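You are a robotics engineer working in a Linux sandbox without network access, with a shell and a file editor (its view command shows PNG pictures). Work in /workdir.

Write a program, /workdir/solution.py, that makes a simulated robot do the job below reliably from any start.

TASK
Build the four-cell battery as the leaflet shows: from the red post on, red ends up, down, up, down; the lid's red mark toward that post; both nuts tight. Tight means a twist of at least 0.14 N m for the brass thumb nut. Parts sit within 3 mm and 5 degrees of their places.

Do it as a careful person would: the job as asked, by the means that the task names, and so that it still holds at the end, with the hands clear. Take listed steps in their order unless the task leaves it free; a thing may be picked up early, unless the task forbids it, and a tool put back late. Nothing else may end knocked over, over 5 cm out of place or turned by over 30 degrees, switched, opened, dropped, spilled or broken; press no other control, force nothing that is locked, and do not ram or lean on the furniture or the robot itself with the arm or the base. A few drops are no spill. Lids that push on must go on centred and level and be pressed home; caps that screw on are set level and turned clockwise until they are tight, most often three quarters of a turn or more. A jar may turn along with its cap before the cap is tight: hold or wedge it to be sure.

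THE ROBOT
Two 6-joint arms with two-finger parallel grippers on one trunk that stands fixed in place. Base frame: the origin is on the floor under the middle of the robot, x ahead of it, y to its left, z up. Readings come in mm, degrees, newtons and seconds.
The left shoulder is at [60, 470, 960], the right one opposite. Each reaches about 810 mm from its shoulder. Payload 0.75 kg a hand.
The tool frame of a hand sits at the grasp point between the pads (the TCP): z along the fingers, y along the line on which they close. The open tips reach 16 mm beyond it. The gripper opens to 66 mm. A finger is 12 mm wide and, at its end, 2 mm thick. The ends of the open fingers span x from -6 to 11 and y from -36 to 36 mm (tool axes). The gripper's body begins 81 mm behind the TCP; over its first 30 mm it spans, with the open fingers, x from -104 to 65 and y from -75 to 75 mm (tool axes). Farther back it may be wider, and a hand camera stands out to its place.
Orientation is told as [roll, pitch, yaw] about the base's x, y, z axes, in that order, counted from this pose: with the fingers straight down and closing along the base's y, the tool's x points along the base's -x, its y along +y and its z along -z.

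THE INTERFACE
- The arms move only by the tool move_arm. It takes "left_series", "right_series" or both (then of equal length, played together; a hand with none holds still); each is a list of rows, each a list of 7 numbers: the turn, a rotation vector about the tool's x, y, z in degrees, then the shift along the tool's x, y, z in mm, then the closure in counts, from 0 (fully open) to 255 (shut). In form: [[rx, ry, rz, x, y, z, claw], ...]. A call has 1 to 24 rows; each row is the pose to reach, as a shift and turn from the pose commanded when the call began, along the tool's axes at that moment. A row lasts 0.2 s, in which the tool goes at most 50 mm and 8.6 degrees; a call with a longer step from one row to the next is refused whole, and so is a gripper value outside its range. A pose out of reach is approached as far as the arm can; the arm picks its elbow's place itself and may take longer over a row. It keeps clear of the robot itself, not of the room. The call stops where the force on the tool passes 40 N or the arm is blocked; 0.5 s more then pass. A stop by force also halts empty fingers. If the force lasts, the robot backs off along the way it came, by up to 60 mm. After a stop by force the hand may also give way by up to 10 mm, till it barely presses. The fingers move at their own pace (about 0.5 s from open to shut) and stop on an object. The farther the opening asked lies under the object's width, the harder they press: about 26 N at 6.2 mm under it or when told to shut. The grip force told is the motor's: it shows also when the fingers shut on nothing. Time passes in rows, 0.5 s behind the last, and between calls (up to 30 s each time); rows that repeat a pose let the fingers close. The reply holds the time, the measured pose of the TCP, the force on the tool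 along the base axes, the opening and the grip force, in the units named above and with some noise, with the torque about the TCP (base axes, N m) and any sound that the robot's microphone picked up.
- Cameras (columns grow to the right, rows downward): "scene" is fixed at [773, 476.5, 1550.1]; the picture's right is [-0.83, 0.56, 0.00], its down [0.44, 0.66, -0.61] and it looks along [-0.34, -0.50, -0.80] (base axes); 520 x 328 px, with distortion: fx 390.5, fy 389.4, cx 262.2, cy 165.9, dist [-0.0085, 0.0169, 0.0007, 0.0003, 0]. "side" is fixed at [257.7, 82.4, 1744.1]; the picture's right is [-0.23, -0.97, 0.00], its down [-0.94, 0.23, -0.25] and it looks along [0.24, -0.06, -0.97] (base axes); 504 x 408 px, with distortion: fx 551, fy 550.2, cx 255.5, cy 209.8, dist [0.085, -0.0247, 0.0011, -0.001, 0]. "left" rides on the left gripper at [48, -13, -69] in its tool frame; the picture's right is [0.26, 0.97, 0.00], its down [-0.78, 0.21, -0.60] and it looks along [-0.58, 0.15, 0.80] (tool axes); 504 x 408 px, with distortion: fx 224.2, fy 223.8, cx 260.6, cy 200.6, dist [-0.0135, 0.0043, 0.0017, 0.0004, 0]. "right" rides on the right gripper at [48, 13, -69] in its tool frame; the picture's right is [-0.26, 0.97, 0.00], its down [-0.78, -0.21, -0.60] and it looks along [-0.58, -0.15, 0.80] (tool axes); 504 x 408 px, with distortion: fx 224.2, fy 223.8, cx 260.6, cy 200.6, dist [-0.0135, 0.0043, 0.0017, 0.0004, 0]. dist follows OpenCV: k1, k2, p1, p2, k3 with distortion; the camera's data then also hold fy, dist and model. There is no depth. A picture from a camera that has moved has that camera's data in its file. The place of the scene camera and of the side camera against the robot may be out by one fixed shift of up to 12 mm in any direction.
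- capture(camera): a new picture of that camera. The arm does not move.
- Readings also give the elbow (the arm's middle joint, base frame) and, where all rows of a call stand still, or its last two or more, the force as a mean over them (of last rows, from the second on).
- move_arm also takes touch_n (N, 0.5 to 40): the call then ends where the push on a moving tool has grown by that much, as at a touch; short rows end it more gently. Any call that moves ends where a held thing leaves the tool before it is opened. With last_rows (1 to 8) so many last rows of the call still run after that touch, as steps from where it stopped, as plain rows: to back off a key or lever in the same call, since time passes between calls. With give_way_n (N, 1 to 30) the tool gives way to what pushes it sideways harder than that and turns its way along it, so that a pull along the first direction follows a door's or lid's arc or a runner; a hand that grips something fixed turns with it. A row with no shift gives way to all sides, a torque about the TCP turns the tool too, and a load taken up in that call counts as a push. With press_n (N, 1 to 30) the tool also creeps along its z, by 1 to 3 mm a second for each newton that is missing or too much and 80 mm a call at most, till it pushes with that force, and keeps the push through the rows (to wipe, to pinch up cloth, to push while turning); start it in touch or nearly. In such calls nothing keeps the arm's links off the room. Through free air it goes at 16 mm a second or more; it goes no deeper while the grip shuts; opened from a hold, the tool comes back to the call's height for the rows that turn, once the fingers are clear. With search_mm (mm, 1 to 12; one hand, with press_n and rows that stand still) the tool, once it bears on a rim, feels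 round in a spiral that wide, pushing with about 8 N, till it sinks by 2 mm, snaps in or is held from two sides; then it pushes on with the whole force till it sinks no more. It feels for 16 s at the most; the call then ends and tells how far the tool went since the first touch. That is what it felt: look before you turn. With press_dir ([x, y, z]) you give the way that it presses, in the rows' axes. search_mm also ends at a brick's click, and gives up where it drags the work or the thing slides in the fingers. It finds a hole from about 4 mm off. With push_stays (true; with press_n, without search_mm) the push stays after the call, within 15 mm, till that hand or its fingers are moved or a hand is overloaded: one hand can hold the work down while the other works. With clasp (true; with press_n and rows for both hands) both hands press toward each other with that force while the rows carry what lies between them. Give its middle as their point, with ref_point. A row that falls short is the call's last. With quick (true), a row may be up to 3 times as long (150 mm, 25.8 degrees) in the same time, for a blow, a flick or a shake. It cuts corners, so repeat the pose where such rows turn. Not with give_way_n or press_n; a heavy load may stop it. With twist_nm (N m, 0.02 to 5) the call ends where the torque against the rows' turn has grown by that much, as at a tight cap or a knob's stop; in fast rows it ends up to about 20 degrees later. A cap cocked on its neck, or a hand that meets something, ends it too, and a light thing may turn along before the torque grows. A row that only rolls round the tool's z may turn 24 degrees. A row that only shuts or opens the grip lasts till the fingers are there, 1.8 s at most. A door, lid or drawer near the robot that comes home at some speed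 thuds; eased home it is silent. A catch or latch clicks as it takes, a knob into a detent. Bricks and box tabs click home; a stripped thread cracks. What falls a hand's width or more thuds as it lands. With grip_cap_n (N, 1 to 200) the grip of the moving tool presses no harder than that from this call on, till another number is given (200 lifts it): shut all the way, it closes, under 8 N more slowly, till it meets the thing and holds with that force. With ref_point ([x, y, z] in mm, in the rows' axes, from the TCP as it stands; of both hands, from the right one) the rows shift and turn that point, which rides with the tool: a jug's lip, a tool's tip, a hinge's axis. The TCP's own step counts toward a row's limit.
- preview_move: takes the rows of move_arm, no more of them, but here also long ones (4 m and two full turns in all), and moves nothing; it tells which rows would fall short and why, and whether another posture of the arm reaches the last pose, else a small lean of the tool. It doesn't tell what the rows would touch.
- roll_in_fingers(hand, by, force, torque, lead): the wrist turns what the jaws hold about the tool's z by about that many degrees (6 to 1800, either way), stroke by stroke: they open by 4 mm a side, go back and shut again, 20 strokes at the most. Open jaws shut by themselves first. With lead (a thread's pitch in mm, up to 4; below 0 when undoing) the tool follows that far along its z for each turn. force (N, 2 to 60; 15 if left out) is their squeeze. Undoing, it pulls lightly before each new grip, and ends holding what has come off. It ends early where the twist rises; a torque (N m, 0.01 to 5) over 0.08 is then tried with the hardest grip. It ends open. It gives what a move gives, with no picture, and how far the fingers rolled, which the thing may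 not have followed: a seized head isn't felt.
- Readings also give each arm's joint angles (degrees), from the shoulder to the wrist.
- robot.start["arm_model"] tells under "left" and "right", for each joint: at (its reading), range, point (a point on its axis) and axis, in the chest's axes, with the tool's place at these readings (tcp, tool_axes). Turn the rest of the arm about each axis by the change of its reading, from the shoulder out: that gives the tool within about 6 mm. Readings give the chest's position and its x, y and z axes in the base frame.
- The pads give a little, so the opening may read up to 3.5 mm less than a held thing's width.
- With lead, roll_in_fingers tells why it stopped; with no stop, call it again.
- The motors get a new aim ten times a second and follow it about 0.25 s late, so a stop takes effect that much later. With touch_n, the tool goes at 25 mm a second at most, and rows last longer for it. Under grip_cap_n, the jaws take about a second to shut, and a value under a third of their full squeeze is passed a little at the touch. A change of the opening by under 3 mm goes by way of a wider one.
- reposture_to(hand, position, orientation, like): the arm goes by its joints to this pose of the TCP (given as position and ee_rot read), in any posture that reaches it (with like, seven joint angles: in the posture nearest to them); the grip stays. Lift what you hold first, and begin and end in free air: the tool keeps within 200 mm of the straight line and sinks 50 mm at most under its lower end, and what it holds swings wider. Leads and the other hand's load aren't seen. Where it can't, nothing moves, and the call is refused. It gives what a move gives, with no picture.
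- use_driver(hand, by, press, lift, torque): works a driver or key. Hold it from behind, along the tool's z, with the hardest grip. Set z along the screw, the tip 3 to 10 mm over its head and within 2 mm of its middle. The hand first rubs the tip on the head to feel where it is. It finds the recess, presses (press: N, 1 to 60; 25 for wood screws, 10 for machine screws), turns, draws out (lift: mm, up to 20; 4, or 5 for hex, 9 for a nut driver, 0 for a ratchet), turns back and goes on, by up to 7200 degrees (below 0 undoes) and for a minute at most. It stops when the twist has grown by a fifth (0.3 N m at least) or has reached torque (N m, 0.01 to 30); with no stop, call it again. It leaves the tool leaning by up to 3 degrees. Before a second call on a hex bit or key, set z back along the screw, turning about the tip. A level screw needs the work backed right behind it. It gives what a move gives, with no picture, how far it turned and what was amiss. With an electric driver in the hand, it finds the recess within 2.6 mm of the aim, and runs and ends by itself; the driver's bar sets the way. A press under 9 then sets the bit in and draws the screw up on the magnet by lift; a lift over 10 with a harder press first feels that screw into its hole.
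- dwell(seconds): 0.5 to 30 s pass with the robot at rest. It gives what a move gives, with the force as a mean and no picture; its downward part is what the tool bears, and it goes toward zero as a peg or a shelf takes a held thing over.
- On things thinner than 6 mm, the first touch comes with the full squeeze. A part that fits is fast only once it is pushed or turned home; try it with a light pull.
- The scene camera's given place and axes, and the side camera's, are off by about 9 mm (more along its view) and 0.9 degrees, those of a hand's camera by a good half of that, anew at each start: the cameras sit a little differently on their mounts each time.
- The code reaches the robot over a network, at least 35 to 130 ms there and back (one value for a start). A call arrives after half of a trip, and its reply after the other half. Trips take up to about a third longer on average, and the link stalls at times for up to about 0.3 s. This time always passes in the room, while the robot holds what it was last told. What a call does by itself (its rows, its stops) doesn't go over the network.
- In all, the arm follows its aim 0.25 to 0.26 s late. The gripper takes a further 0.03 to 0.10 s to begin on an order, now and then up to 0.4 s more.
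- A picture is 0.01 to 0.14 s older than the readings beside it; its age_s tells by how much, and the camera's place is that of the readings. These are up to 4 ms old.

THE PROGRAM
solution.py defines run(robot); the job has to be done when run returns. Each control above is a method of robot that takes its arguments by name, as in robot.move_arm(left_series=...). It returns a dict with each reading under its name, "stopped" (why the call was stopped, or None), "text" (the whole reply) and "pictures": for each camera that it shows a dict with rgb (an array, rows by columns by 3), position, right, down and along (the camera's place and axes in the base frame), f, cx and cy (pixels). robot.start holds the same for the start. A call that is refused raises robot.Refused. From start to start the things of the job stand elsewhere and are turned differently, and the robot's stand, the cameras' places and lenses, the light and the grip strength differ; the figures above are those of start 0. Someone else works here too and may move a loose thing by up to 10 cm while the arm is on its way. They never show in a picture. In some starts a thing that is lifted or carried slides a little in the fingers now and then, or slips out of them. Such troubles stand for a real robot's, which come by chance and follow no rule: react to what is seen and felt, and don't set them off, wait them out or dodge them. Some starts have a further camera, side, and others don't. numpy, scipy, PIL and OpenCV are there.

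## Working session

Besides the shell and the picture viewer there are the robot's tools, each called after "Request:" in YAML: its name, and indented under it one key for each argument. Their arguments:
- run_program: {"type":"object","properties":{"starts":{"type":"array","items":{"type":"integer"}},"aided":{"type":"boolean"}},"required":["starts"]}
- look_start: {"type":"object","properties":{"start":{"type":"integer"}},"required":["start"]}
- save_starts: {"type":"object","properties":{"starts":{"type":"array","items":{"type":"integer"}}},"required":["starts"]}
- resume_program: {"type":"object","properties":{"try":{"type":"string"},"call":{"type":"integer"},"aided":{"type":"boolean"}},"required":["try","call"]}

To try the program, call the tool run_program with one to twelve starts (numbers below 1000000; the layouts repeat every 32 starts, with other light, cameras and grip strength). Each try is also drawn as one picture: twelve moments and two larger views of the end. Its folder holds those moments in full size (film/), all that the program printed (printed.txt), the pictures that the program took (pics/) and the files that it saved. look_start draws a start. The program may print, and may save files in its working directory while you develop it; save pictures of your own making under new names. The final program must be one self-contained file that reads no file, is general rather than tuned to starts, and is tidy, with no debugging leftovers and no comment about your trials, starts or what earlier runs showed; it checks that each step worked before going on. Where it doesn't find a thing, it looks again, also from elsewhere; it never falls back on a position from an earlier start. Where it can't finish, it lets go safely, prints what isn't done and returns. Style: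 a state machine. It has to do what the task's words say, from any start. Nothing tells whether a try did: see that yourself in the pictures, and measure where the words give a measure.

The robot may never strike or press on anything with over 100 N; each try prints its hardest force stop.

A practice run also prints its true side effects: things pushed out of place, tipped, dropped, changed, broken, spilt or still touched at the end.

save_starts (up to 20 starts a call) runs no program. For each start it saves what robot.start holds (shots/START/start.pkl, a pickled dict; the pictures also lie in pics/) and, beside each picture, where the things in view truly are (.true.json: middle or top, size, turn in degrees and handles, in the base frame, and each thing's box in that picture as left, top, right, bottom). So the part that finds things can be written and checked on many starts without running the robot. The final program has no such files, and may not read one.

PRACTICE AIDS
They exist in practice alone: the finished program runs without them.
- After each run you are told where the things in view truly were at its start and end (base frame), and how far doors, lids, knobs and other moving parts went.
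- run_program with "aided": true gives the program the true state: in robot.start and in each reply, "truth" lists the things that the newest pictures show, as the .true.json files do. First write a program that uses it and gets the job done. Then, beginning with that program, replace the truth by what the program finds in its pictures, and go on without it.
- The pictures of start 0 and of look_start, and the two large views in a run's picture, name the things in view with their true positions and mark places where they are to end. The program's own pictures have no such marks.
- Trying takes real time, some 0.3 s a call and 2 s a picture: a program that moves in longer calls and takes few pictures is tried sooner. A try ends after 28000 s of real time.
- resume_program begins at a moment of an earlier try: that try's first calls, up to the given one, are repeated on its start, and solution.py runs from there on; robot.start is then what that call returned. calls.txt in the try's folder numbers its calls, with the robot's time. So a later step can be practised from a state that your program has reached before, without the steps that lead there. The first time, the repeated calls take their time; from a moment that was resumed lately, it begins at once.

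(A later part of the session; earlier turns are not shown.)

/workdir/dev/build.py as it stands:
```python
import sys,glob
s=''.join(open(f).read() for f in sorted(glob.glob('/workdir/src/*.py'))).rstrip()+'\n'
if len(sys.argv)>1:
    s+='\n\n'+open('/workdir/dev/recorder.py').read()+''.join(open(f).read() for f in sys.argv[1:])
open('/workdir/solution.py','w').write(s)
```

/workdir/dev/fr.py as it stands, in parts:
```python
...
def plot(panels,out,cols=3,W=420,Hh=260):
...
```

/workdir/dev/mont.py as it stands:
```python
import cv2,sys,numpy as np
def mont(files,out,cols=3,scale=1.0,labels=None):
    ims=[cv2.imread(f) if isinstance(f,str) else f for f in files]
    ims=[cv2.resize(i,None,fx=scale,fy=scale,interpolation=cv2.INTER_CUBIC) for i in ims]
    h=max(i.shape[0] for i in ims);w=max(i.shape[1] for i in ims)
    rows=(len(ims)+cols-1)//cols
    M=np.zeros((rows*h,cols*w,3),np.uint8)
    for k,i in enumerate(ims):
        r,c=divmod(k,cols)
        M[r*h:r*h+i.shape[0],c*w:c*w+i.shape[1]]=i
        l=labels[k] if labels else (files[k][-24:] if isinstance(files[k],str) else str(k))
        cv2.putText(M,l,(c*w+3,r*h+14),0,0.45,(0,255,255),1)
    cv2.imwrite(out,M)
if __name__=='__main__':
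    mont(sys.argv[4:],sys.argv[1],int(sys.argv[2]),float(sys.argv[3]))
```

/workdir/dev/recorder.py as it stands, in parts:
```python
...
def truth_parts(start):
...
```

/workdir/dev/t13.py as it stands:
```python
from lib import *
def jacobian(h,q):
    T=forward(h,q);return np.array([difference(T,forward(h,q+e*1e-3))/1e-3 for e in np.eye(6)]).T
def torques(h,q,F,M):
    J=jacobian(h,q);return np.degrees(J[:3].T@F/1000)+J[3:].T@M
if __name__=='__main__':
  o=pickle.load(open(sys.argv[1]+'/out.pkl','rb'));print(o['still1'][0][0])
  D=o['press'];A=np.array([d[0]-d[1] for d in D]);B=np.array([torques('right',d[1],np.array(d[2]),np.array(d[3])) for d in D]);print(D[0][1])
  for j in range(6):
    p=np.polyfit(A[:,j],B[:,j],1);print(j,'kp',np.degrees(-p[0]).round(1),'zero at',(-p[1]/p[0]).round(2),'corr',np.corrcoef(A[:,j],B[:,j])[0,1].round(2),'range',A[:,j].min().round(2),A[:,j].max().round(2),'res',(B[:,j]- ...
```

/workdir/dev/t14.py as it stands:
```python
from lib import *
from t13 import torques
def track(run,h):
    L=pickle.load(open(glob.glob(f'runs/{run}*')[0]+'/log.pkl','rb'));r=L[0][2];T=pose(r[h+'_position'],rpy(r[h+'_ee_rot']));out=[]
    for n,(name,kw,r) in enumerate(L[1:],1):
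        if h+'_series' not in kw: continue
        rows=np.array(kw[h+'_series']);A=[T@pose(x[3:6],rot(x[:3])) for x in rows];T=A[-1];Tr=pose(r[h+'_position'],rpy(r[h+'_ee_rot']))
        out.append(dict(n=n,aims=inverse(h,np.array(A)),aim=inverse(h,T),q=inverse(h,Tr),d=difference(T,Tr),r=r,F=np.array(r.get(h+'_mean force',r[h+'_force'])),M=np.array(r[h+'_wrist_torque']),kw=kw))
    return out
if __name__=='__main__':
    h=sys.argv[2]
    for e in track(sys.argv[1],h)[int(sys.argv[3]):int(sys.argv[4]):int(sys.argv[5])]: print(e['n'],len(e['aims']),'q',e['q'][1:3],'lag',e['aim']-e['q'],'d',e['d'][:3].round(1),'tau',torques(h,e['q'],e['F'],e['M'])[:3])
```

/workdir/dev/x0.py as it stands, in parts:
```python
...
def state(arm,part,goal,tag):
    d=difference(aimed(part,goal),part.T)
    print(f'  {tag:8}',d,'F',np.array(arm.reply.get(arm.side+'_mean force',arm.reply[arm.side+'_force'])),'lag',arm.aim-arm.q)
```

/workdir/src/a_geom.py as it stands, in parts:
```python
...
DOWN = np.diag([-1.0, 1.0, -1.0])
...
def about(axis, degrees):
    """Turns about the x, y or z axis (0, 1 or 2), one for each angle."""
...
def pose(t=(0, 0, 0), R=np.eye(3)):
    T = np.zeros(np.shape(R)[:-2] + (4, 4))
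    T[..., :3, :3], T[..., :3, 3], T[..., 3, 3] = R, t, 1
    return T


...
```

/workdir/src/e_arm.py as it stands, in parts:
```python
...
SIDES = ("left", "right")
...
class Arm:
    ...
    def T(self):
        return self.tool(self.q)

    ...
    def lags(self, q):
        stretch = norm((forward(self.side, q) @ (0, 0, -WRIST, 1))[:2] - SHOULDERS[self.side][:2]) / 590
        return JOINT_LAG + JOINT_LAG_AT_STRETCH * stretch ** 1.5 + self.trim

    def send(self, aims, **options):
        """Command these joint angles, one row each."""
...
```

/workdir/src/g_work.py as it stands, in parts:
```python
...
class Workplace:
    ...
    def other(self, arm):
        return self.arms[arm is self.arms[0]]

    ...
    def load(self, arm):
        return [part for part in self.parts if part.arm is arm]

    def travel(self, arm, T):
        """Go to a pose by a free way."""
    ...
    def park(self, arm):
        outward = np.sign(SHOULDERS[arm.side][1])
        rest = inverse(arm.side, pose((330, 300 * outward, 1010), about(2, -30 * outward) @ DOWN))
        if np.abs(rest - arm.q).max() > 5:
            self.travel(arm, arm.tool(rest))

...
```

Request:
run_program:
  starts: [1]
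  aided: true

```text
start 1: the program ran to its end; ended at 83 s after 32 calls; force stops 0; side effects: none; picture: runs/012_start1/film.png
truly, at the start (base frame, mm): teal cell middle [440.0, 150.0, 769.0], turned 0.0 degrees; teal cell middle [440.0, 45.0, 769.0], turned 0.0 degrees; teal cell middle [500.0, 150.0, 769.0], turned 0.0 degrees; teal cell middle [500.0, 45.0, 769.0], turned 0.0 degrees; white spacer middle [440.0, -275.0, 763.0], turned -90.0 degrees; grey contact lid middle [510.0, -275.0, 774.0], turned -90.0 degrees; brass thumb nut middle [423.0, -101.0, 766.0], turned 73.0 degrees; brass thumb nut middle [374.0, -28.0, 757.0], turned 163.0 degrees; roll stick middle [495.0, 302.0, 816.0], turned to -0.0 degrees (shut -25.0, open 25.0); cell holder middle [485.0, -90.0, 807.0], turned -90.0 degrees; transmitter power button middle [495.0, 350.0, 792.0], slid to -0.0 (shut 0.0, open 2.0); cream pack board middle [475.0, -90.0, 758.0], turned -90.0 degrees; radio transmitter middle [518.0, 350.0, 771.0], turned -90.0 degrees; throttle stick middle [483.0, 398.0, 813.0], turned to -25.0 degrees (shut -25.0, open 25.0); arming switch middle [550.0, 418.0, 806.0], turned to -25.0 degrees (shut -25.0, open 25.0); cell leaflet middle [655.0, -60.0, 883.0], turned -90.0 degrees
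truly, at the end (base frame, mm): teal cell middle [439.0, 150.0, 769.0], turned -180.0 degrees; teal cell middle [439.0, 45.0, 769.0], turned 180.0 degrees; teal cell middle [499.0, 150.0, 769.0], turned -180.0 degrees; teal cell middle [499.0, 45.0, 769.0], turned 180.0 degrees; white spacer middle [440.0, -275.0, 763.0], turned -90.0 degrees; grey contact lid middle [510.0, -275.0, 774.0], turned -90.0 degrees; brass thumb nut middle [423.0, -101.0, 766.0], turned 73.0 degrees; brass thumb nut middle [374.0, -28.0, 757.0], turned 163.0 degrees; cell holder middle [485.0, -90.0, 807.0], turned -90.0 degrees; cream pack board middle [475.0, -90.0, 758.0], turned -90.0 degrees; cell leaflet middle [655.0, -60.0, 883.0], turned -90.0 degrees; roll stick middle [495.0, 302.0, 816.0], turned to -0.0 degrees (shut -25.0, open 25.0); transmitter power button middle [495.0, 350.0, 792.0], slid to -0.0 (shut 0.0, open 2.0); radio transmitter middle [518.0, 350.0, 771.0], turned -90.0 degrees; throttle stick middle [483.0, 398.0, 813.0], turned to -25.0 degrees (shut -25.0, open 25.0); arming switch middle [550.0, 418.0, 806.0], turned to -25.0 degrees (shut -25.0, open 25.0)
truly, parts that move: roll stick turns from -25 (shut) to 25 (open) degrees: -0 at the start, -0 to -0 on the way, -0 at the end; transmitter power button slides from 0 (shut) to 2 (open) mm: -0 at the start, -0 to -0 on the way, -0 at the end; throttle stick turns from -25 (shut) to 25 (open) degrees: -25 at the start, -25 to -25 on the way, -25 at the end; arming switch turns from -25 (shut) to 25 (open) degrees: -25 at the start, -25 to -25 on the way, -25 at the end; tare button slides from 0 (shut) to 2 (open) mm: -0 at the start, -0 to -0 on the way, -0 at the end; motor bell turns from 0 (shut) to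 360 (open) degrees: 0 at the start, 0 to 0 on the way, 0 at the end
== cell 1 left 25@90 call 20
  fit23 0.80/97 [-0.3 -1.3 -0.   0.1  0.   0.5]
  fit28 0.80/105 [ 0.1 -0.1  0.1  0.   0.  -0.1]
Traceback (most recent call last):
  File "solution.py", line 1299, in run
    try: main(R)
         ~~~~^^^
  File "solution.py", line 1364, in main
    part=place(W,seat)
  File "solution.py", line 1357, in place
    part,leave=fetch(W,seat);arm=part.arm
               ~~~~~^^^^^^^^
  File "solution.py", line 1320, in fetch
    pick(W,arm,part,tool)
    ~~~~^^^^^^^^^^^^^^^^^
  File "solution.py", line 1189, in pick
    close_on(arm, part)
    ~~~~~~~~^^^^^^^^^^^
  File "solution.py", line 1171, in close_on
    raise Trouble(f"the fingers closed to {found} mm, not on the {part.kind.name}")
<run_path>.Trouble: the fingers closed to 24.8 mm, not on the cell

calls 32 cpu 19
```

```bash
cd /workdir && cat > dev/dump.py <<'E'
from lib import *
L=pickle.load(open(glob.glob(f'runs/{sys.argv[1]}*')[0]+'/log.pkl','rb'))
for n in range(int(sys.argv[2]),min(len(L),int(sys.argv[3]))):
    name,kw,r=L[n]
    if name!='move_arm': print(n,name,kw);continue
    h='left' if 'left_series' in kw else 'right';rows=np.array(kw[h+'_series'])
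    print(n,h[0],len(rows),'t',r['time'],'last',rows[-1].round(1).tolist(),'P',r[h+'_position'],'F',r[h+'_force'],'op',r[h+'_opening'],r[h+'_gripper_force'],r['stopped'] or '')
E
python3 dev/dump.py 012 20 33
```

```text
20 l 2 t 62.3 last [-0.0, -0.0, -0.0, 0.0, 0.0, -0.0, 128.0] P [329.5, 299.3, 1010.7] F [1.9, -1.2, 0.7] op 32.9 0.1 
21 l 24 t 67.7 last [25.9, 10.7, -112.6, -252.4, -99.3, 198.3, 128.0] P [497.6, 88.6, 814.7] F [-5.2, 4.6, 2.0] op 32.9 0.0 
22 l 2 t 68.7 last [0.1, 0.0, 0.4, 1.2, 0.0, -6.2, 128.0] P [497.8, 88.7, 814.7] F [1.1, 0.4, -0.1] op 32.9 0.2 
23 capture {'camera': 'left'}
24 l 8 t 71.0 last [-0.0, -0.1, -0.6, 2.2, 1.5, 23.6, 128.0] P [496.5, 76.9, 794.4] F [1.0, -1.5, -0.5] op 32.9 0.1 
25 l 4 t 72.4 last [0.1, -0.0, 0.1, -0.9, 0.0, 0.4, 128.0] P [496.0, 77.4, 792.2] F [-1.2, 1.0, -0.4] op 32.9 0.0 
26 l 4 t 73.8 last [-0.0, -0.0, -0.1, -0.2, -0.2, -0.4, 128.0] P [495.7, 78.3, 792.0] F [1.1, -0.3, -0.5] op 32.9 0.1 
27 l 4 t 75.1 last [0.1, 0.1, 0.0, 0.2, -0.3, -0.3, 128.0] P [497.1, 77.7, 792.6] F [5.2, -3.8, -0.9] op 32.9 0.1 
28 capture {'camera': 'left'}
29 l 8 t 77.5 last [-0.1, 0.0, 0.1, 1.0, 0.8, 21.7, 128.0] P [496.0, 68.3, 773.5] F [0.0, -0.1, -1.3] op 32.9 0.0 
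30 l 2 t 78.6 last [0.0, -0.0, -0.0, 0.0, 0.0, 0.0, 255.0] P [496.4, 68.8, 773.9] F [-1.5, 2.2, -0.2] op 24.8 32.9 
31 l 2 t 79.8 last [0.0, -0.0, -0.0, 0.0, 0.0, 0.0, 128.0] P [495.5, 69.1, 774.2] F [-3.2, 1.8, 0.6] op 32.5 0.0 
32 l 13 t 83.0 last [-0.3, -0.2, 0.0, -1.9, -0.9, -46.0, 128.0] P [496.2, 87.7, 816.3] F [1.7, -1.5, -1.1] op 32.5 0.0 
```

```bash
cd /workdir && cat > dev/t17.py <<'E'
from t14 import *
h=sys.argv[2];E=track(sys.argv[1],h)
for p,e in zip(E,E[1:]):
    if int(sys.argv[3])<=e['n']<int(sys.argv[4]):
        A=e['aims'];k=-2 if len(A)>2 else -1
        print(e['n'],len(A),'dq',e['q']-p['q'],'edge lag',A[k]-e['q'],'end lag',A[-1]-e['q'])
print(e['q'])
E
python3 dev/t17.py 012 left 1 33
```

```text
3 12 dq [  0.39  32.79 -23.52 -27.52 -21.82 -30.  ] edge lag [-0.07  0.45 -0.55 -0.1  -0.38 -0.06] end lag [-0.21 -0.3  -0.17  0.22 -0.07  0.25]
5 2 dq [ 0.03  0.04 -0.09 -0.06  0.03  0.49] edge lag [-0.24 -0.34 -0.08  0.28 -0.1  -0.24] end lag [-0.24 -0.34 -0.08  0.28 -0.1  -0.24]
7 24 dq [-23.63  13.15  -7.99  56.27 -19.27  92.59] edge lag [ 0.93 -0.06 -0.19 -2.43  0.44 -3.26] end lag [-0.04  0.49 -0.53 -0.12 -0.36  0.59]
8 16 dq [-8.28  8.57 -2.52 25.16 -9.67 27.04] edge lag [-0.1   0.25  0.46 -0.26 -0.33 -0.08] end lag [ 0.01 -0.63  0.04 -0.54 -0.01  0.2 ]
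10 24 dq [ 20.89 -40.99  26.83 -37.08  36.03 -63.82] edge lag [-1.05  0.98 -0.71  2.1  -1.33  2.96] end lag [ 0.22 -0.61  0.13  0.05  0.53 -0.27]
11 12 dq [ 10.63 -13.2    6.81 -16.99  15.09 -26.34] edge lag [-0.02 -0.44  0.15  0.23  0.63 -0.39] end lag [-0.12  0.04 -0.27  0.43  0.31 -0.15]
20 2 dq [-0.   -0.04 -0.2   0.11  0.13 -0.02] edge lag [-0.12  0.07 -0.08  0.32  0.18 -0.12] end lag [-0.12  0.07 -0.08  0.32  0.18 -0.12]
21 24 dq [  -2.79   52.59  -37.51  -23.15  -27.7  -104.26] edge lag [-0.16  0.28 -0.18  0.12 -0.52 -0.41] end lag [-0.16  0.28 -0.18  0.12 -0.52 -0.41]
22 2 dq [-0.01  0.04 -0.1   0.14  0.08 -0.11] edge lag [-0.06 -0.61  0.29  0.1  -0.23 -0.02] end lag [-0.06 -0.61  0.29  0.1  -0.23 -0.02]
24 8 dq [-1.19  3.21 -2.08  0.21 -1.34 -1.69] edge lag [-0.03  0.23  0.18 -0.26 -0.88  0.25] end lag [ 0.06 -0.62  0.51 -0.21 -0.47  0.53]
25 4 dq [ 0.02 -0.02  0.56 -0.28 -0.66  0.72] edge lag [ 0.13 -1.45  0.28 -0.04 -0.59  0.09] end lag [ 0.08 -0.62  0.14  0.07  0.01  0.02]
26 4 dq [ 0.03  0.01 -0.05  0.21  0.29 -0.38] edge lag [ 0.17 -1.49  0.05 -0.03  0.31  0.27] end lag [ 0.09 -0.65  0.15 -0.12 -0.2   0.32]
27 4 dq [ 0.03 -0.01 -0.04 -0.11 -0.36  0.16] edge lag [ 0.19 -1.52  0.06 -0.12 -0.36  0.28] end lag [ 0.08 -0.66  0.18 -0.07  0.12  0.23]
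29 8 dq [-0.79  3.07 -2.03 -0.43 -1.02  0.23] edge lag [-0.04  0.38 -0.15  0.08 -0.27 -0.22] end lag [ 0.08 -0.52 -0.03  0.15  0.1  -0.16]
30 2 dq [ 0.01 -0.   -0.14  0.3   0.19 -0.22] edge lag [ 0.07 -0.51  0.1  -0.15 -0.09  0.06] end lag [ 0.07 -0.51  0.1  -0.15 -0.09  0.06]
31 2 dq [ 0.03 -0.04  0.01 -0.11  0.33  0.09] edge lag [ 0.04 -0.47  0.1  -0.04 -0.42 -0.03] end lag [ 0.04 -0.47  0.1  -0.04 -0.42 -0.03]
32 13 dq [ 1.61 -6.36  3.63  0.67  2.99  0.41] edge lag [ 0.24 -1.39  0.36  0.    0.31  0.13] end lag [ 0.13 -0.47  0.15 -0.05 -0.01 -0.08]
[ -35.16   45.55   69.66  -22.94   52.   -107.08]
```

```bash
cd /workdir && cat > dev/t18.py <<'E'
from lib import *
L=pickle.load(open(glob.glob(f'runs/012*')[0]+'/log.pkl','rb'))
for n in range(20,33):
    r=L[n][2]
    if 'right_position' in r: print(n,r['right_position'],r['right_ee_rot'],r['right_joint angles'],r['right_elbow'],r['chest position'],'| L',r['left_joint angles'],r['left_ee_rot'])
    else: print(n,{k:v for k,v in r['pictures']['left'].items() if k in('position','along','age_s')},list(r))
E
python3 dev/t18.py
```

```text
20 [329.4, -300.6, 1010.4] [0.3, -0.3, 30.0] [32.0, -7.0, 0.0, 107.6, 0.3, 79.2, 1.9] [79.0, -458.0, 1265.0] [-0.1, 0.0, 959.9] | L [32.1, -6.9, 0.0, 107.4, 0.4, 79.3, 2.0] [-0.4, -0.3, -30.0]
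21 [329.6, -300.5, 1010.5] [0.3, -0.3, 30.0] [32.0, -7.0, 0.0, 107.6, 0.3, 79.2, 1.9] [79.0, -458.0, 1265.0] [-0.1, 0.0, 959.9] | L [34.9, 45.6, 0.0, 69.9, 23.6, 51.6, 106.3] [-4.3, 23.3, 83.2]
22 [329.6, -300.5, 1010.5] [0.3, -0.3, 30.0] [32.0, -7.0, 0.0, 107.6, 0.3, 79.2, 1.9] [79.0, -458.0, 1265.0] [-0.1, 0.0, 959.9] | L [34.9, 45.7, 0.0, 69.9, 23.5, 51.6, 106.3] [-4.3, 23.2, 83.2]
23 {'position': array([502.1,  72.6, 897.9]), 'along': array([-0.07,  0.22, -0.97]), 'age_s': 0.066} ['stopped', 'taken', 'truth', 'pictures']
24 [329.6, -300.5, 1010.5] [0.3, -0.3, 30.0] [32.0, -7.0, 0.0, 107.5, 0.3, 79.2, 1.9] [79.0, -458.0, 1265.0] [-0.1, 0.0, 959.9] | L [36.1, 48.9, 0.0, 67.8, 23.3, 50.2, 108.0] [-3.9, 23.0, 84.1]
25 [329.6, -300.5, 1010.6] [0.3, -0.3, 30.0] [32.0, -7.0, 0.0, 107.5, 0.3, 79.2, 1.9] [79.0, -458.0, 1265.0] [-0.1, 0.0, 959.9] | L [36.1, 48.9, 0.0, 68.3, 23.6, 49.6, 107.3] [-4.2, 23.1, 83.7]
26 [329.7, -300.6, 1010.6] [0.3, -0.3, 30.0] [32.0, -7.0, 0.0, 107.5, 0.3, 79.2, 1.9] [79.0, -458.0, 1265.0] [-0.1, 0.0, 959.9] | L [36.0, 48.9, 0.0, 68.3, 23.3, 49.9, 107.6] [-3.9, 22.9, 84.0]
27 [329.7, -300.6, 1010.6] [0.3, -0.3, 30.0] [31.9, -7.0, 0.0, 107.5, 0.3, 79.2, 1.9] [79.0, -458.0, 1265.0] [-0.1, 0.0, 959.9] | L [36.0, 48.8, 0.0, 68.3, 23.5, 49.5, 107.4] [-4.3, 23.1, 83.9]
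28 {'position': array([501.6,  62. , 875.9]), 'along': array([-0.07,  0.22, -0.97]), 'age_s': 0.089} ['stopped', 'taken', 'truth', 'pictures']
29 [329.7, -300.6, 1010.6] [0.3, -0.3, 30.0] [31.9, -7.0, 0.0, 107.5, 0.3, 79.2, 1.9] [79.0, -458.0, 1265.0] [-0.1, 0.0, 959.9] | L [36.8, 51.9, 0.0, 66.2, 23.9, 48.5, 107.2] [-4.2, 23.2, 83.5]
30 [329.7, -300.6, 1010.6] [0.3, -0.3, 30.0] [31.9, -7.0, 0.0, 107.5, 0.3, 79.2, 1.9] [79.0, -458.0, 1265.0] [-0.1, 0.0, 959.9] | L [36.8, 51.9, 0.0, 66.1, 23.5, 48.7, 107.5] [-4.2, 23.0, 83.5]
31 [329.7, -300.6, 1010.6] [0.3, -0.3, 30.0] [31.9, -7.0, 0.0, 107.5, 0.3, 79.2, 1.9] [79.0, -458.0, 1265.0] [-0.1, 0.0, 959.9] | L [36.8, 51.9, 0.0, 66.0, 23.6, 49.0, 107.5] [-3.9, 23.0, 83.5]
32 [329.7, -300.6, 1010.6] [0.3, -0.3, 30.0] [31.9, -7.0, 0.0, 107.5, 0.3, 79.2, 1.9] [79.0, -458.0, 1265.0] [-0.1, 0.0, 959.9] | L [35.1, 45.6, 0.0, 69.6, 23.0, 52.1, 106.9] [-4.1, 22.9, 83.3]
```

```bash
cd /workdir && cat > dev/y2.py <<'E'
def main(robot):
    W=Workplace(robot);H,W.parts=truth_parts(robot.start);W.calibration.state[:3]=H
    out={}
    for a in W.arms: W.park(a)
    for a in W.arms:
        s=1 if a.side=='left' else -1
        W.travel(a,pose((-20,60*s,150),about(0,-30*s)@about(2,-60*s)@DOWN))
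        for name,n,f in [('row1',12,lambda:a.send([a.aim])),('row6',12,lambda:a.send([a.aim]*6)),('dwell',8,lambda:W.readings.update(robot.dwell(seconds=.5))),
                       ('other',6,lambda:W.other(a).send([W.other(a).aim])),('zero',12,lambda:W.readings.update(robot.move_arm(**{a.side+'_series':[[0,0,0,0,0,0,0]]})))]:
            Q=[];P=[]
            for k in range(n): f();Q.append(a.q);P.append(a.T[:3,3])
            out[a.side,name]=np.array(Q);print(a.side[0],name,np.std(Q,0),np.std(P,0))
        W.park(a)
    _pickle.dump(out,open('out.pkl','wb'))
E
python3 dev/build.py dev/y0.py dev/y2.py
```

```text
(no output)
```

Request:
run_program:
  starts: [1]
  aided: true

```text
start 1: the program ran to its end; ended at 123 s after 106 calls; force stops 0; side effects: none; picture: runs/013_start1/film.png
truly, at the start (base frame, mm): teal cell middle [440.0, 150.0, 769.0], turned 0.0 degrees; teal cell middle [440.0, 45.0, 769.0], turned 0.0 degrees; teal cell middle [500.0, 150.0, 769.0], turned 0.0 degrees; teal cell middle [500.0, 45.0, 769.0], turned 0.0 degrees; white spacer middle [440.0, -275.0, 763.0], turned -90.0 degrees; grey contact lid middle [510.0, -275.0, 774.0], turned -90.0 degrees; brass thumb nut middle [423.0, -101.0, 766.0], turned 73.0 degrees; brass thumb nut middle [374.0, -28.0, 757.0], turned 163.0 degrees; roll stick middle [495.0, 302.0, 816.0], turned to -0.0 degrees (shut -25.0, open 25.0); cell holder middle [485.0, -90.0, 807.0], turned -90.0 degrees; transmitter power button middle [495.0, 350.0, 792.0], slid to -0.0 (shut 0.0, open 2.0); cream pack board middle [475.0, -90.0, 758.0], turned -90.0 degrees; radio transmitter middle [518.0, 350.0, 771.0], turned -90.0 degrees; throttle stick middle [483.0, 398.0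, 813.0], turned to -25.0 degrees (shut -25.0, open 25.0); arming switch middle [550.0, 418.0, 806.0], turned to -25.0 degrees (shut -25.0, open 25.0); cell leaflet middle [655.0, -60.0, 883.0], turned -90.0 degrees
truly, at the end (base frame, mm): teal cell middle [440.0, 150.0, 769.0], turned 0.0 degrees; teal cell middle [440.0, 45.0, 769.0], turned 0.0 degrees; teal cell middle [500.0, 150.0, 769.0], turned 0.0 degrees; teal cell middle [500.0, 45.0, 769.0], turned 0.0 degrees; white spacer middle [440.0, -275.0, 763.0], turned -90.0 degrees; grey contact lid middle [510.0, -275.0, 774.0], turned -90.0 degrees; brass thumb nut middle [423.0, -101.0, 766.0], turned 73.0 degrees; brass thumb nut middle [374.0, -28.0, 757.0], turned 163.0 degrees; roll stick middle [495.0, 302.0, 816.0], turned to -0.0 degrees (shut -25.0, open 25.0); throttle stick middle [483.0, 398.0, 813.0], turned to -25.0 degrees (shut -25.0, open 25.0); transmitter power button middle [495.0, 350.0, 792.0], slid to -0.0 (shut 0.0, open 2.0); radio transmitter middle [518.0, 350.0, 771.0], turned -90.0 degrees; arming switch middle [550.0, 418.0, 806.0], turned to -25.0 degrees (shut -25.0, open 25.0); cell holder middle [485.0, -90.0, 807.0], turned -90.0 degrees; cream pack board middle [475.0, -90.0, 758.0], turned -90.0 degrees; tare button middle [682.0, 375.0, 772.0], slid to -0.0 (shut 0.0, open 2.0)
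truly, parts that move: roll stick turns from -25 (shut) to 25 (open) degrees: -0 at the start, -0 to -0 on the way, -0 at the end; transmitter power button slides from 0 (shut) to 2 (open) mm: -0 at the start, -0 to -0 on the way, -0 at the end; throttle stick turns from -25 (shut) to 25 (open) degrees: -25 at the start, -25 to -25 on the way, -25 at the end; arming switch turns from -25 (shut) to 25 (open) degrees: -25 at the start, -25 to -25 on the way, -25 at the end; tare button slides from 0 (shut) to 2 (open) mm: -0 at the start, -0 to -0 on the way, -0 at the end; motor bell turns from 0 (shut) to 360 (open) degrees: 0 at the start, 0 to 0 on the way, 0 at the end
l row1 [0.01 0.04 0.07 0.02 0.06 0.03] [0.08 0.05 0.15]
l row6 [0.01 0.01 0.04 0.04 0.02 0.01] [0.   0.05 0.07]
l dwell [0.   0.05 0.1  0.03 0.09 0.05] [0.   0.   0.06]
l other [0.02 0.04 0.07 0.   0.04 0.  ] [0.2  0.05 0.  ]
l zero [0.   0.01 0.03 0.   0.02 0.01] [0.04 0.   0.06]
r row1 [0.01 0.02 0.03 0.04 0.03 0.05] [0.04 0.04 0.11]
r row6 [0.01 0.03 0.06 0.03 0.07 0.02] [0.14 0.08 0.24]
r dwell [0.   0.01 0.01 0.01 0.01 0.01] [0.03 0.   0.08]
r other [0.01 0.01 0.   0.06 0.07 0.03] [0.22 0.15 0.06]
r zero [0.02 0.01 0.06 0.04 0.05 0.07] [0.18 0.07 0.36]
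calls 106 cpu 1
```

```bash
cd /workdir && cat > dev/y2.py <<'E'
def main(robot):
    W=Workplace(robot);H,W.parts=truth_parts(robot.start);W.calibration.state[:3]=H
    out={};rng=np.random.default_rng(0)
    for a in W.arms: W.park(a)
    for a in W.arms:
        s=1 if a.side=='left' else -1
        W.travel(a,pose((-20,60*s,150),about(0,-30*s)@about(2,-60*s)@DOWN));q0=a.q;D=[]
        for k in range(45):
            size=(.3,1.,3.)[k%3];q=a.q;sg=np.where(np.abs(q-q0)>1,np.sign(q0-q),rng.choice([-1,1],6));dq=sg*size*np.array([.4,.5,.7,1,1,1])
            down,up=a.lags(q);edge=np.where(sg>0,up,down);n=(1,2,5)[k%3]
            a.send([q+edge+dq*(i+1)/n for i in range(n)]);A=a.q;aim=a.aim;F=W.readings[a.side+'_force']
            a.send([a.aim]);B=a.q
            a.send([B+(down+up)/2]);C=a.q
            D.append((size,sg,q,aim,A,B,C,a.aim))
        out[a.side]=D
        W.park(a)
    _pickle.dump(out,open('out.pkl','wb'))
E
python3 dev/build.py dev/y0.py dev/y2.py
cat > dev/t19.py <<'E'
from lib import *
for run in sys.argv[1:]:
 o=pickle.load(open(glob.glob(f'runs/{run}*')[0]+'/out.pkl','rb'))
 for h,D in o.items():
  print(h,D[0][2]);size,sg,q,aim,A,B,C,aim2=map(np.array,zip(*D))
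  for j in range(6):
    t=f' j{j}'
    for s in(-1,1):
        for z in (.3,1,3):
            m=(sg[:,j]==s)&(size==z);t+=f' {(aim-A)[m,j].mean():5.2f}±{(aim-A)[m,j].std():.2f}'
        t+=' |'
    print(t,f'B-A {((B-A)*sg)[:,j].mean():.2f}±{((B-A)*sg)[:,j].std():.2f} C-B {((C-B)*sg)[:,j].mean():.2f}±{((C-B)*sg)[:,j].std():.2f}')
E
```

```text
(no output)
```

Request:
run_program:
  starts: [1]
  aided: true

```text
start 1: the program ran to its end; ended at 258 s after 276 calls; force stops 0; side effects: none; picture: runs/014_start1/film.png
truly, at the start (base frame, mm): teal cell middle [440.0, 150.0, 769.0], turned 0.0 degrees; teal cell middle [440.0, 45.0, 769.0], turned 0.0 degrees; teal cell middle [500.0, 150.0, 769.0], turned 0.0 degrees; teal cell middle [500.0, 45.0, 769.0], turned 0.0 degrees; white spacer middle [440.0, -275.0, 763.0], turned -90.0 degrees; grey contact lid middle [510.0, -275.0, 774.0], turned -90.0 degrees; brass thumb nut middle [423.0, -101.0, 766.0], turned 73.0 degrees; brass thumb nut middle [374.0, -28.0, 757.0], turned 163.0 degrees; roll stick middle [495.0, 302.0, 816.0], turned to -0.0 degrees (shut -25.0, open 25.0); cell holder middle [485.0, -90.0, 807.0], turned -90.0 degrees; transmitter power button middle [495.0, 350.0, 792.0], slid to -0.0 (shut 0.0, open 2.0); cream pack board middle [475.0, -90.0, 758.0], turned -90.0 degrees; radio transmitter middle [518.0, 350.0, 771.0], turned -90.0 degrees; throttle stick middle [483.0, 398.0, 813.0], turned to -25.0 degrees (shut -25.0, open 25.0); arming switch middle [550.0, 418.0, 806.0], turned to -25.0 degrees (shut -25.0, open 25.0); cell leaflet middle [655.0, -60.0, 883.0], turned -90.0 degrees
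truly, at the end (base frame, mm): teal cell middle [440.0, 150.0, 769.0], turned 0.0 degrees; teal cell middle [440.0, 45.0, 769.0], turned 0.0 degrees; teal cell middle [500.0, 150.0, 769.0], turned 0.0 degrees; teal cell middle [500.0, 45.0, 769.0], turned 0.0 degrees; white spacer middle [440.0, -275.0, 763.0], turned -90.0 degrees; grey contact lid middle [510.0, -275.0, 774.0], turned -90.0 degrees; brass thumb nut middle [423.0, -101.0, 766.0], turned 73.0 degrees; brass thumb nut middle [374.0, -28.0, 757.0], turned 163.0 degrees; roll stick middle [495.0, 302.0, 816.0], turned to -0.0 degrees (shut -25.0, open 25.0); throttle stick middle [483.0, 398.0, 813.0], turned to -25.0 degrees (shut -25.0, open 25.0); transmitter power button middle [495.0, 350.0, 792.0], slid to -0.0 (shut 0.0, open 2.0); radio transmitter middle [518.0, 350.0, 771.0], turned -90.0 degrees; arming switch middle [550.0, 418.0, 806.0], turned to -25.0 degrees (shut -25.0, open 25.0); cell holder middle [485.0, -90.0, 807.0], turned -90.0 degrees; cream pack board middle [475.0, -90.0, 758.0], turned -90.0 degrees; tare button middle [682.0, 375.0, 772.0], slid to -0.0 (shut 0.0, open 2.0)
truly, parts that move: roll stick turns from -25 (shut) to 25 (open) degrees: -0 at the start, -0 to -0 on the way, -0 at the end; transmitter power button slides from 0 (shut) to 2 (open) mm: -0 at the start, -0 to -0 on the way, -0 at the end; throttle stick turns from -25 (shut) to 25 (open) degrees: -25 at the start, -25 to -25 on the way, -25 at the end; arming switch turns from -25 (shut) to 25 (open) degrees: -25 at the start, -25 to -25 on the way, -25 at the end; tare button slides from 0 (shut) to 2 (open) mm: -0 at the start, -0 to -0 on the way, -0 at the end; motor bell turns from 0 (shut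) to 360 (open) degrees: 0 at the start, 0 to 0 on the way, 0 at the end
calls 276 cpu 1
```

```bash
cd /workdir && python3 dev/t19.py 014
```

```text
left [-44.78  51.    42.83 -22.96  66.19  21.03]
 j0 -0.19±0.05 -0.16±0.06 -0.17±0.08 |  0.18±0.05  0.17±0.07  0.16±0.07 | B-A 0.02±0.04 C-B -0.01±0.02
 j1 -1.67±0.15 -1.82±0.15 -1.74±0.13 |  0.19±0.17  0.07±0.15  0.02±0.19 | B-A 0.06±0.09 C-B -0.00±0.06
 j2  0.07±0.35  0.26±0.21  0.47±0.39 |  0.40±0.22  0.80±0.25  0.72±0.25 | B-A 0.03±0.15 C-B -0.03±0.39
 j3 -0.33±0.20 -0.42±0.08 -0.41±0.17 |  0.01±0.19  0.01±0.15  0.01±0.07 | B-A 0.03±0.08 C-B 0.02±0.08
 j4 -0.43±0.26 -0.56±0.17 -0.61±0.21 | -0.13±0.27 -0.18±0.21 -0.13±0.28 | B-A 0.03±0.11 C-B -0.09±0.38
 j5 -0.10±0.16  0.08±0.16  0.03±0.17 |  0.31±0.17  0.34±0.12  0.27±0.11 | B-A 0.03±0.08 C-B 0.00±0.16
right [ 28.59  26.17  87.79  32.6   55.33 -47.93]
 j0 -0.11±0.05 -0.16±0.11 -0.19±0.07 |  0.17±0.09  0.21±0.08  0.19±0.06 | B-A 0.02±0.04 C-B 0.00±0.03
 j1 -1.29±0.11 -1.31±0.09 -1.25±0.09 |  0.34±0.12  0.38±0.08  0.32±0.04 | B-A 0.04±0.05 C-B 0.01±0.02
 j2 -0.50±0.09 -0.37±0.15 -0.43±0.12 |  0.48±0.17  0.46±0.13  0.43±0.12 | B-A 0.06±0.07 C-B -0.00±0.04
 j3 -0.43±0.13 -0.46±0.21 -0.43±0.12 | -0.03±0.13 -0.07±0.15 -0.01±0.08 | B-A 0.05±0.08 C-B 0.02±0.10
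 j4 -0.32±0.12 -0.48±0.17 -0.42±0.16 | -0.10±0.17 -0.03±0.16 -0.07±0.13 | B-A 0.03±0.08 C-B 0.01±0.13
 j5 -0.15±0.17 -0.19±0.20 -0.19±0.16 |  0.18±0.17  0.29±0.18  0.02±0.10 | B-A 0.02±0.09 C-B 0.06±0.13
```

```bash
cd /workdir && cat > dev/t20.py <<'E'
from t14 import *
from fr import plot
P=[]
for h in SIDES:
    E=[e for e in track('014',h)][2:-2];E=[e for e in E if abs(e['aim']-e['q']).max()<3][-132:]
    lag=np.array([e['aim']-e['q'] for e in E]);tau=np.array([torques(h,e['q'],np.array(e['r'][h+'_force']),e['M']) for e in E]);n=np.array([e['n'] for e in E])
    for j in range(6):
        p=np.polyfit(lag[:,j],tau[:,j],1);print(h,j,'kp',np.degrees(-p[0]).round(1),'res deg',((tau[:,j]-np.polyval(p,lag[:,j])).std()/abs(p[0])).round(2))
        P.append((f'{h} j{j}',[(lag[n%3==k,j],tau[n%3==k,j]) for k in range(3)]))
plot(P,'pics/a.png',cols=4,W=380,Hh=300)
E
python3 dev/t20.py
```

```text
left 0 kp 77.2 res deg 0.42
left 1 kp 20.8 res deg 2.38
left 2 kp 42.1 res deg 1.9
left 3 kp 7.0 res deg 1.09
left 4 kp 84.8 res deg 0.81
left 5 kp -0.3 res deg 5.77
right 0 kp 27.6 res deg 0.87
right 1 kp 52.0 res deg 0.6
right 2 kp 134.7 res deg 0.28
right 3 kp 19.0 res deg 0.52
right 4 kp 61.7 res deg 0.59
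right 5 kp 2.2 res deg 0.93
```

View /workdir/pics/a.png

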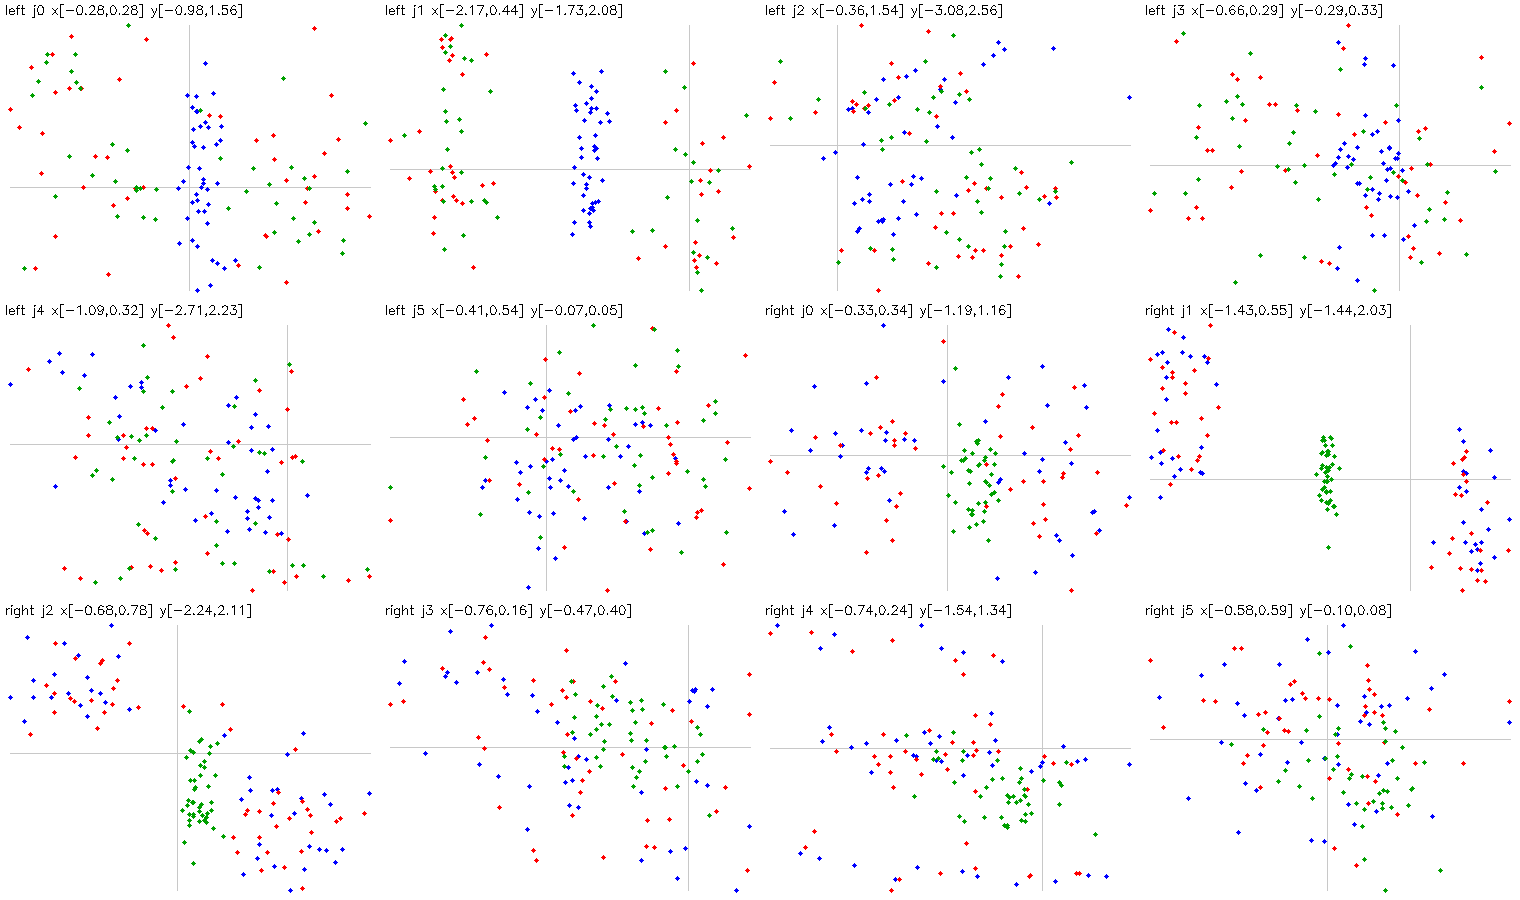

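```bash
cd /workdir && cat > dev/t21.py <<'E'
from t13 import *
o=pickle.load(open(glob.glob(f'runs/014*')[0]+'/out.pkl','rb'))
for h,D in o.items():
    size,sg,q,aim,A,B,C,aim2=map(np.array,zip(*D));J=jacobian(h,q.mean(0))
    for name,Q in(('A',A),('B',B)):
        lag=aim-Q;res=lag.copy()
        for j in range(6):
            for s in(-1,1): m=sg[:,j]==s;res[m,j]-=lag[m,j].mean()
        X=res@J.T;print(h,name,'joint sd',res.std(0),'cart',X.std(0),'if independent',np.sqrt(J**2@res.var(0)))
    print(np.corrcoef(res.T))
    print('B-A',((B-A)@J.T).std(0),'C-B',((C-B)@J.T).std(0))
    # explained by the other joints' steps?
    F=np.c_[sg,sg*size[:,None],np.ones(len(sg))];w=np.linalg.lstsq(F,aim-A,rcond=None)[0];print('resid after cross terms',(aim-A-F@w).std(0)*np.sqrt(45/32));print(w[:12])
E
python3 dev/t21.py
```

```text
left A joint sd [0.06 0.17 0.32 0.16 0.24 0.16] cart [0.63 0.61 1.22 0.19 0.16 0.11] if independent [1.19 1.05 2.88 0.32 0.34 0.18]
left B joint sd [0.06 0.16 0.3  0.17 0.22 0.16] cart [0.65 0.58 1.23 0.18 0.16 0.1 ] if independent [1.14 1.01 2.71 0.3  0.32 0.17]
[[ 1.    0.24 -0.04 -0.56 -0.01  0.4 ]
 [ 0.24  1.   -0.79  0.09  0.69 -0.41]
 [-0.04 -0.79  1.   -0.19 -0.74  0.51]
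 [-0.56  0.09 -0.19  1.    0.28 -0.66]
 [-0.01  0.69 -0.74  0.28  1.   -0.51]
 [ 0.4  -0.41  0.51 -0.66 -0.51  1.  ]]
B-A [0.43 0.28 0.93 0.1  0.1  0.08] C-B [0.37 0.32 1.77 0.09 0.12 0.07]
resid after cross terms [0.06 0.19 0.35 0.15 0.26 0.16]
[[ 0.19  0.06 -0.08  0.07 -0.   -0.01]
 [ 0.02  0.93  0.06 -0.09 -0.03  0.07]
 [ 0.02  0.01  0.24 -0.01  0.01  0.06]
 [-0.02 -0.03 -0.09  0.2   0.03  0.  ]
 [ 0.03 -0.    0.03 -0.06  0.16  0.05]
 [ 0.   -0.06  0.01  0.01 -0.08  0.19]
 [-0.02 -0.04  0.08 -0.01 -0.02 -0.  ]
 [ 0.   -0.   -0.05  0.01  0.04 -0.  ]
 [-0.01 -0.01 -0.    0.    0.02 -0.02]
 [ 0.    0.01  0.02 -0.   -0.01 -0.01]
 [-0.01  0.01 -0.04  0.03  0.04 -0.02]
 [-0.    0.02 -0.01 -0.01  0.03 -0.03]]
right A joint sd [0.08 0.1  0.14 0.15 0.16 0.18] cart [0.41 0.45 0.48 0.11 0.13 0.11] if independent [0.98 0.78 1.18 0.15 0.23 0.21]
right B joint sd [0.08 0.09 0.14 0.17 0.15 0.2 ] cart [0.44 0.45 0.58 0.12 0.12 0.12] if independent [0.96 0.79 1.19 0.16 0.23 0.21]
[[ 1.   -0.31  0.   -0.69 -0.35  0.56]
 [-0.31  1.   -0.71 -0.07  0.68  0.06]
 [ 0.   -0.71  1.    0.36 -0.74 -0.35]
 [-0.69 -0.07  0.36  1.   -0.09 -0.8 ]
 [-0.35  0.68 -0.74 -0.09  1.    0.02]
 [ 0.56  0.06 -0.35 -0.8   0.02  1.  ]]
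B-A [0.35 0.27 0.52 0.07 0.09 0.07] C-B [0.38 0.29 0.29 0.09 0.12 0.09]
resid after cross terms [0.08 0.09 0.14 0.15 0.16 0.2 ]
[[ 0.14 -0.04  0.05  0.08 -0.03 -0.06]
 [-0.04  0.86 -0.04  0.06  0.02 -0.07]
 [ 0.02 -0.01  0.45 -0.05  0.    0.01]
 [-0.01 -0.02  0.    0.17  0.02  0.05]
 [-0.02 -0.01  0.04  0.08  0.12 -0.04]
 [ 0.02 -0.06  0.08 -0.04 -0.08  0.23]
 [ 0.02  0.   -0.01 -0.04 -0.01  0.02]
 [ 0.   -0.02  0.02 -0.01 -0.02  0.01]
 [-0.02  0.02 -0.02  0.01  0.03  0.01]
 [ 0.    0.   -0.01  0.01 -0.01 -0.03]
 [ 0.   -0.    0.   -0.02  0.02  0.02]
 [ 0.    0.01 -0.01  0.01  0.   -0.04]]
```

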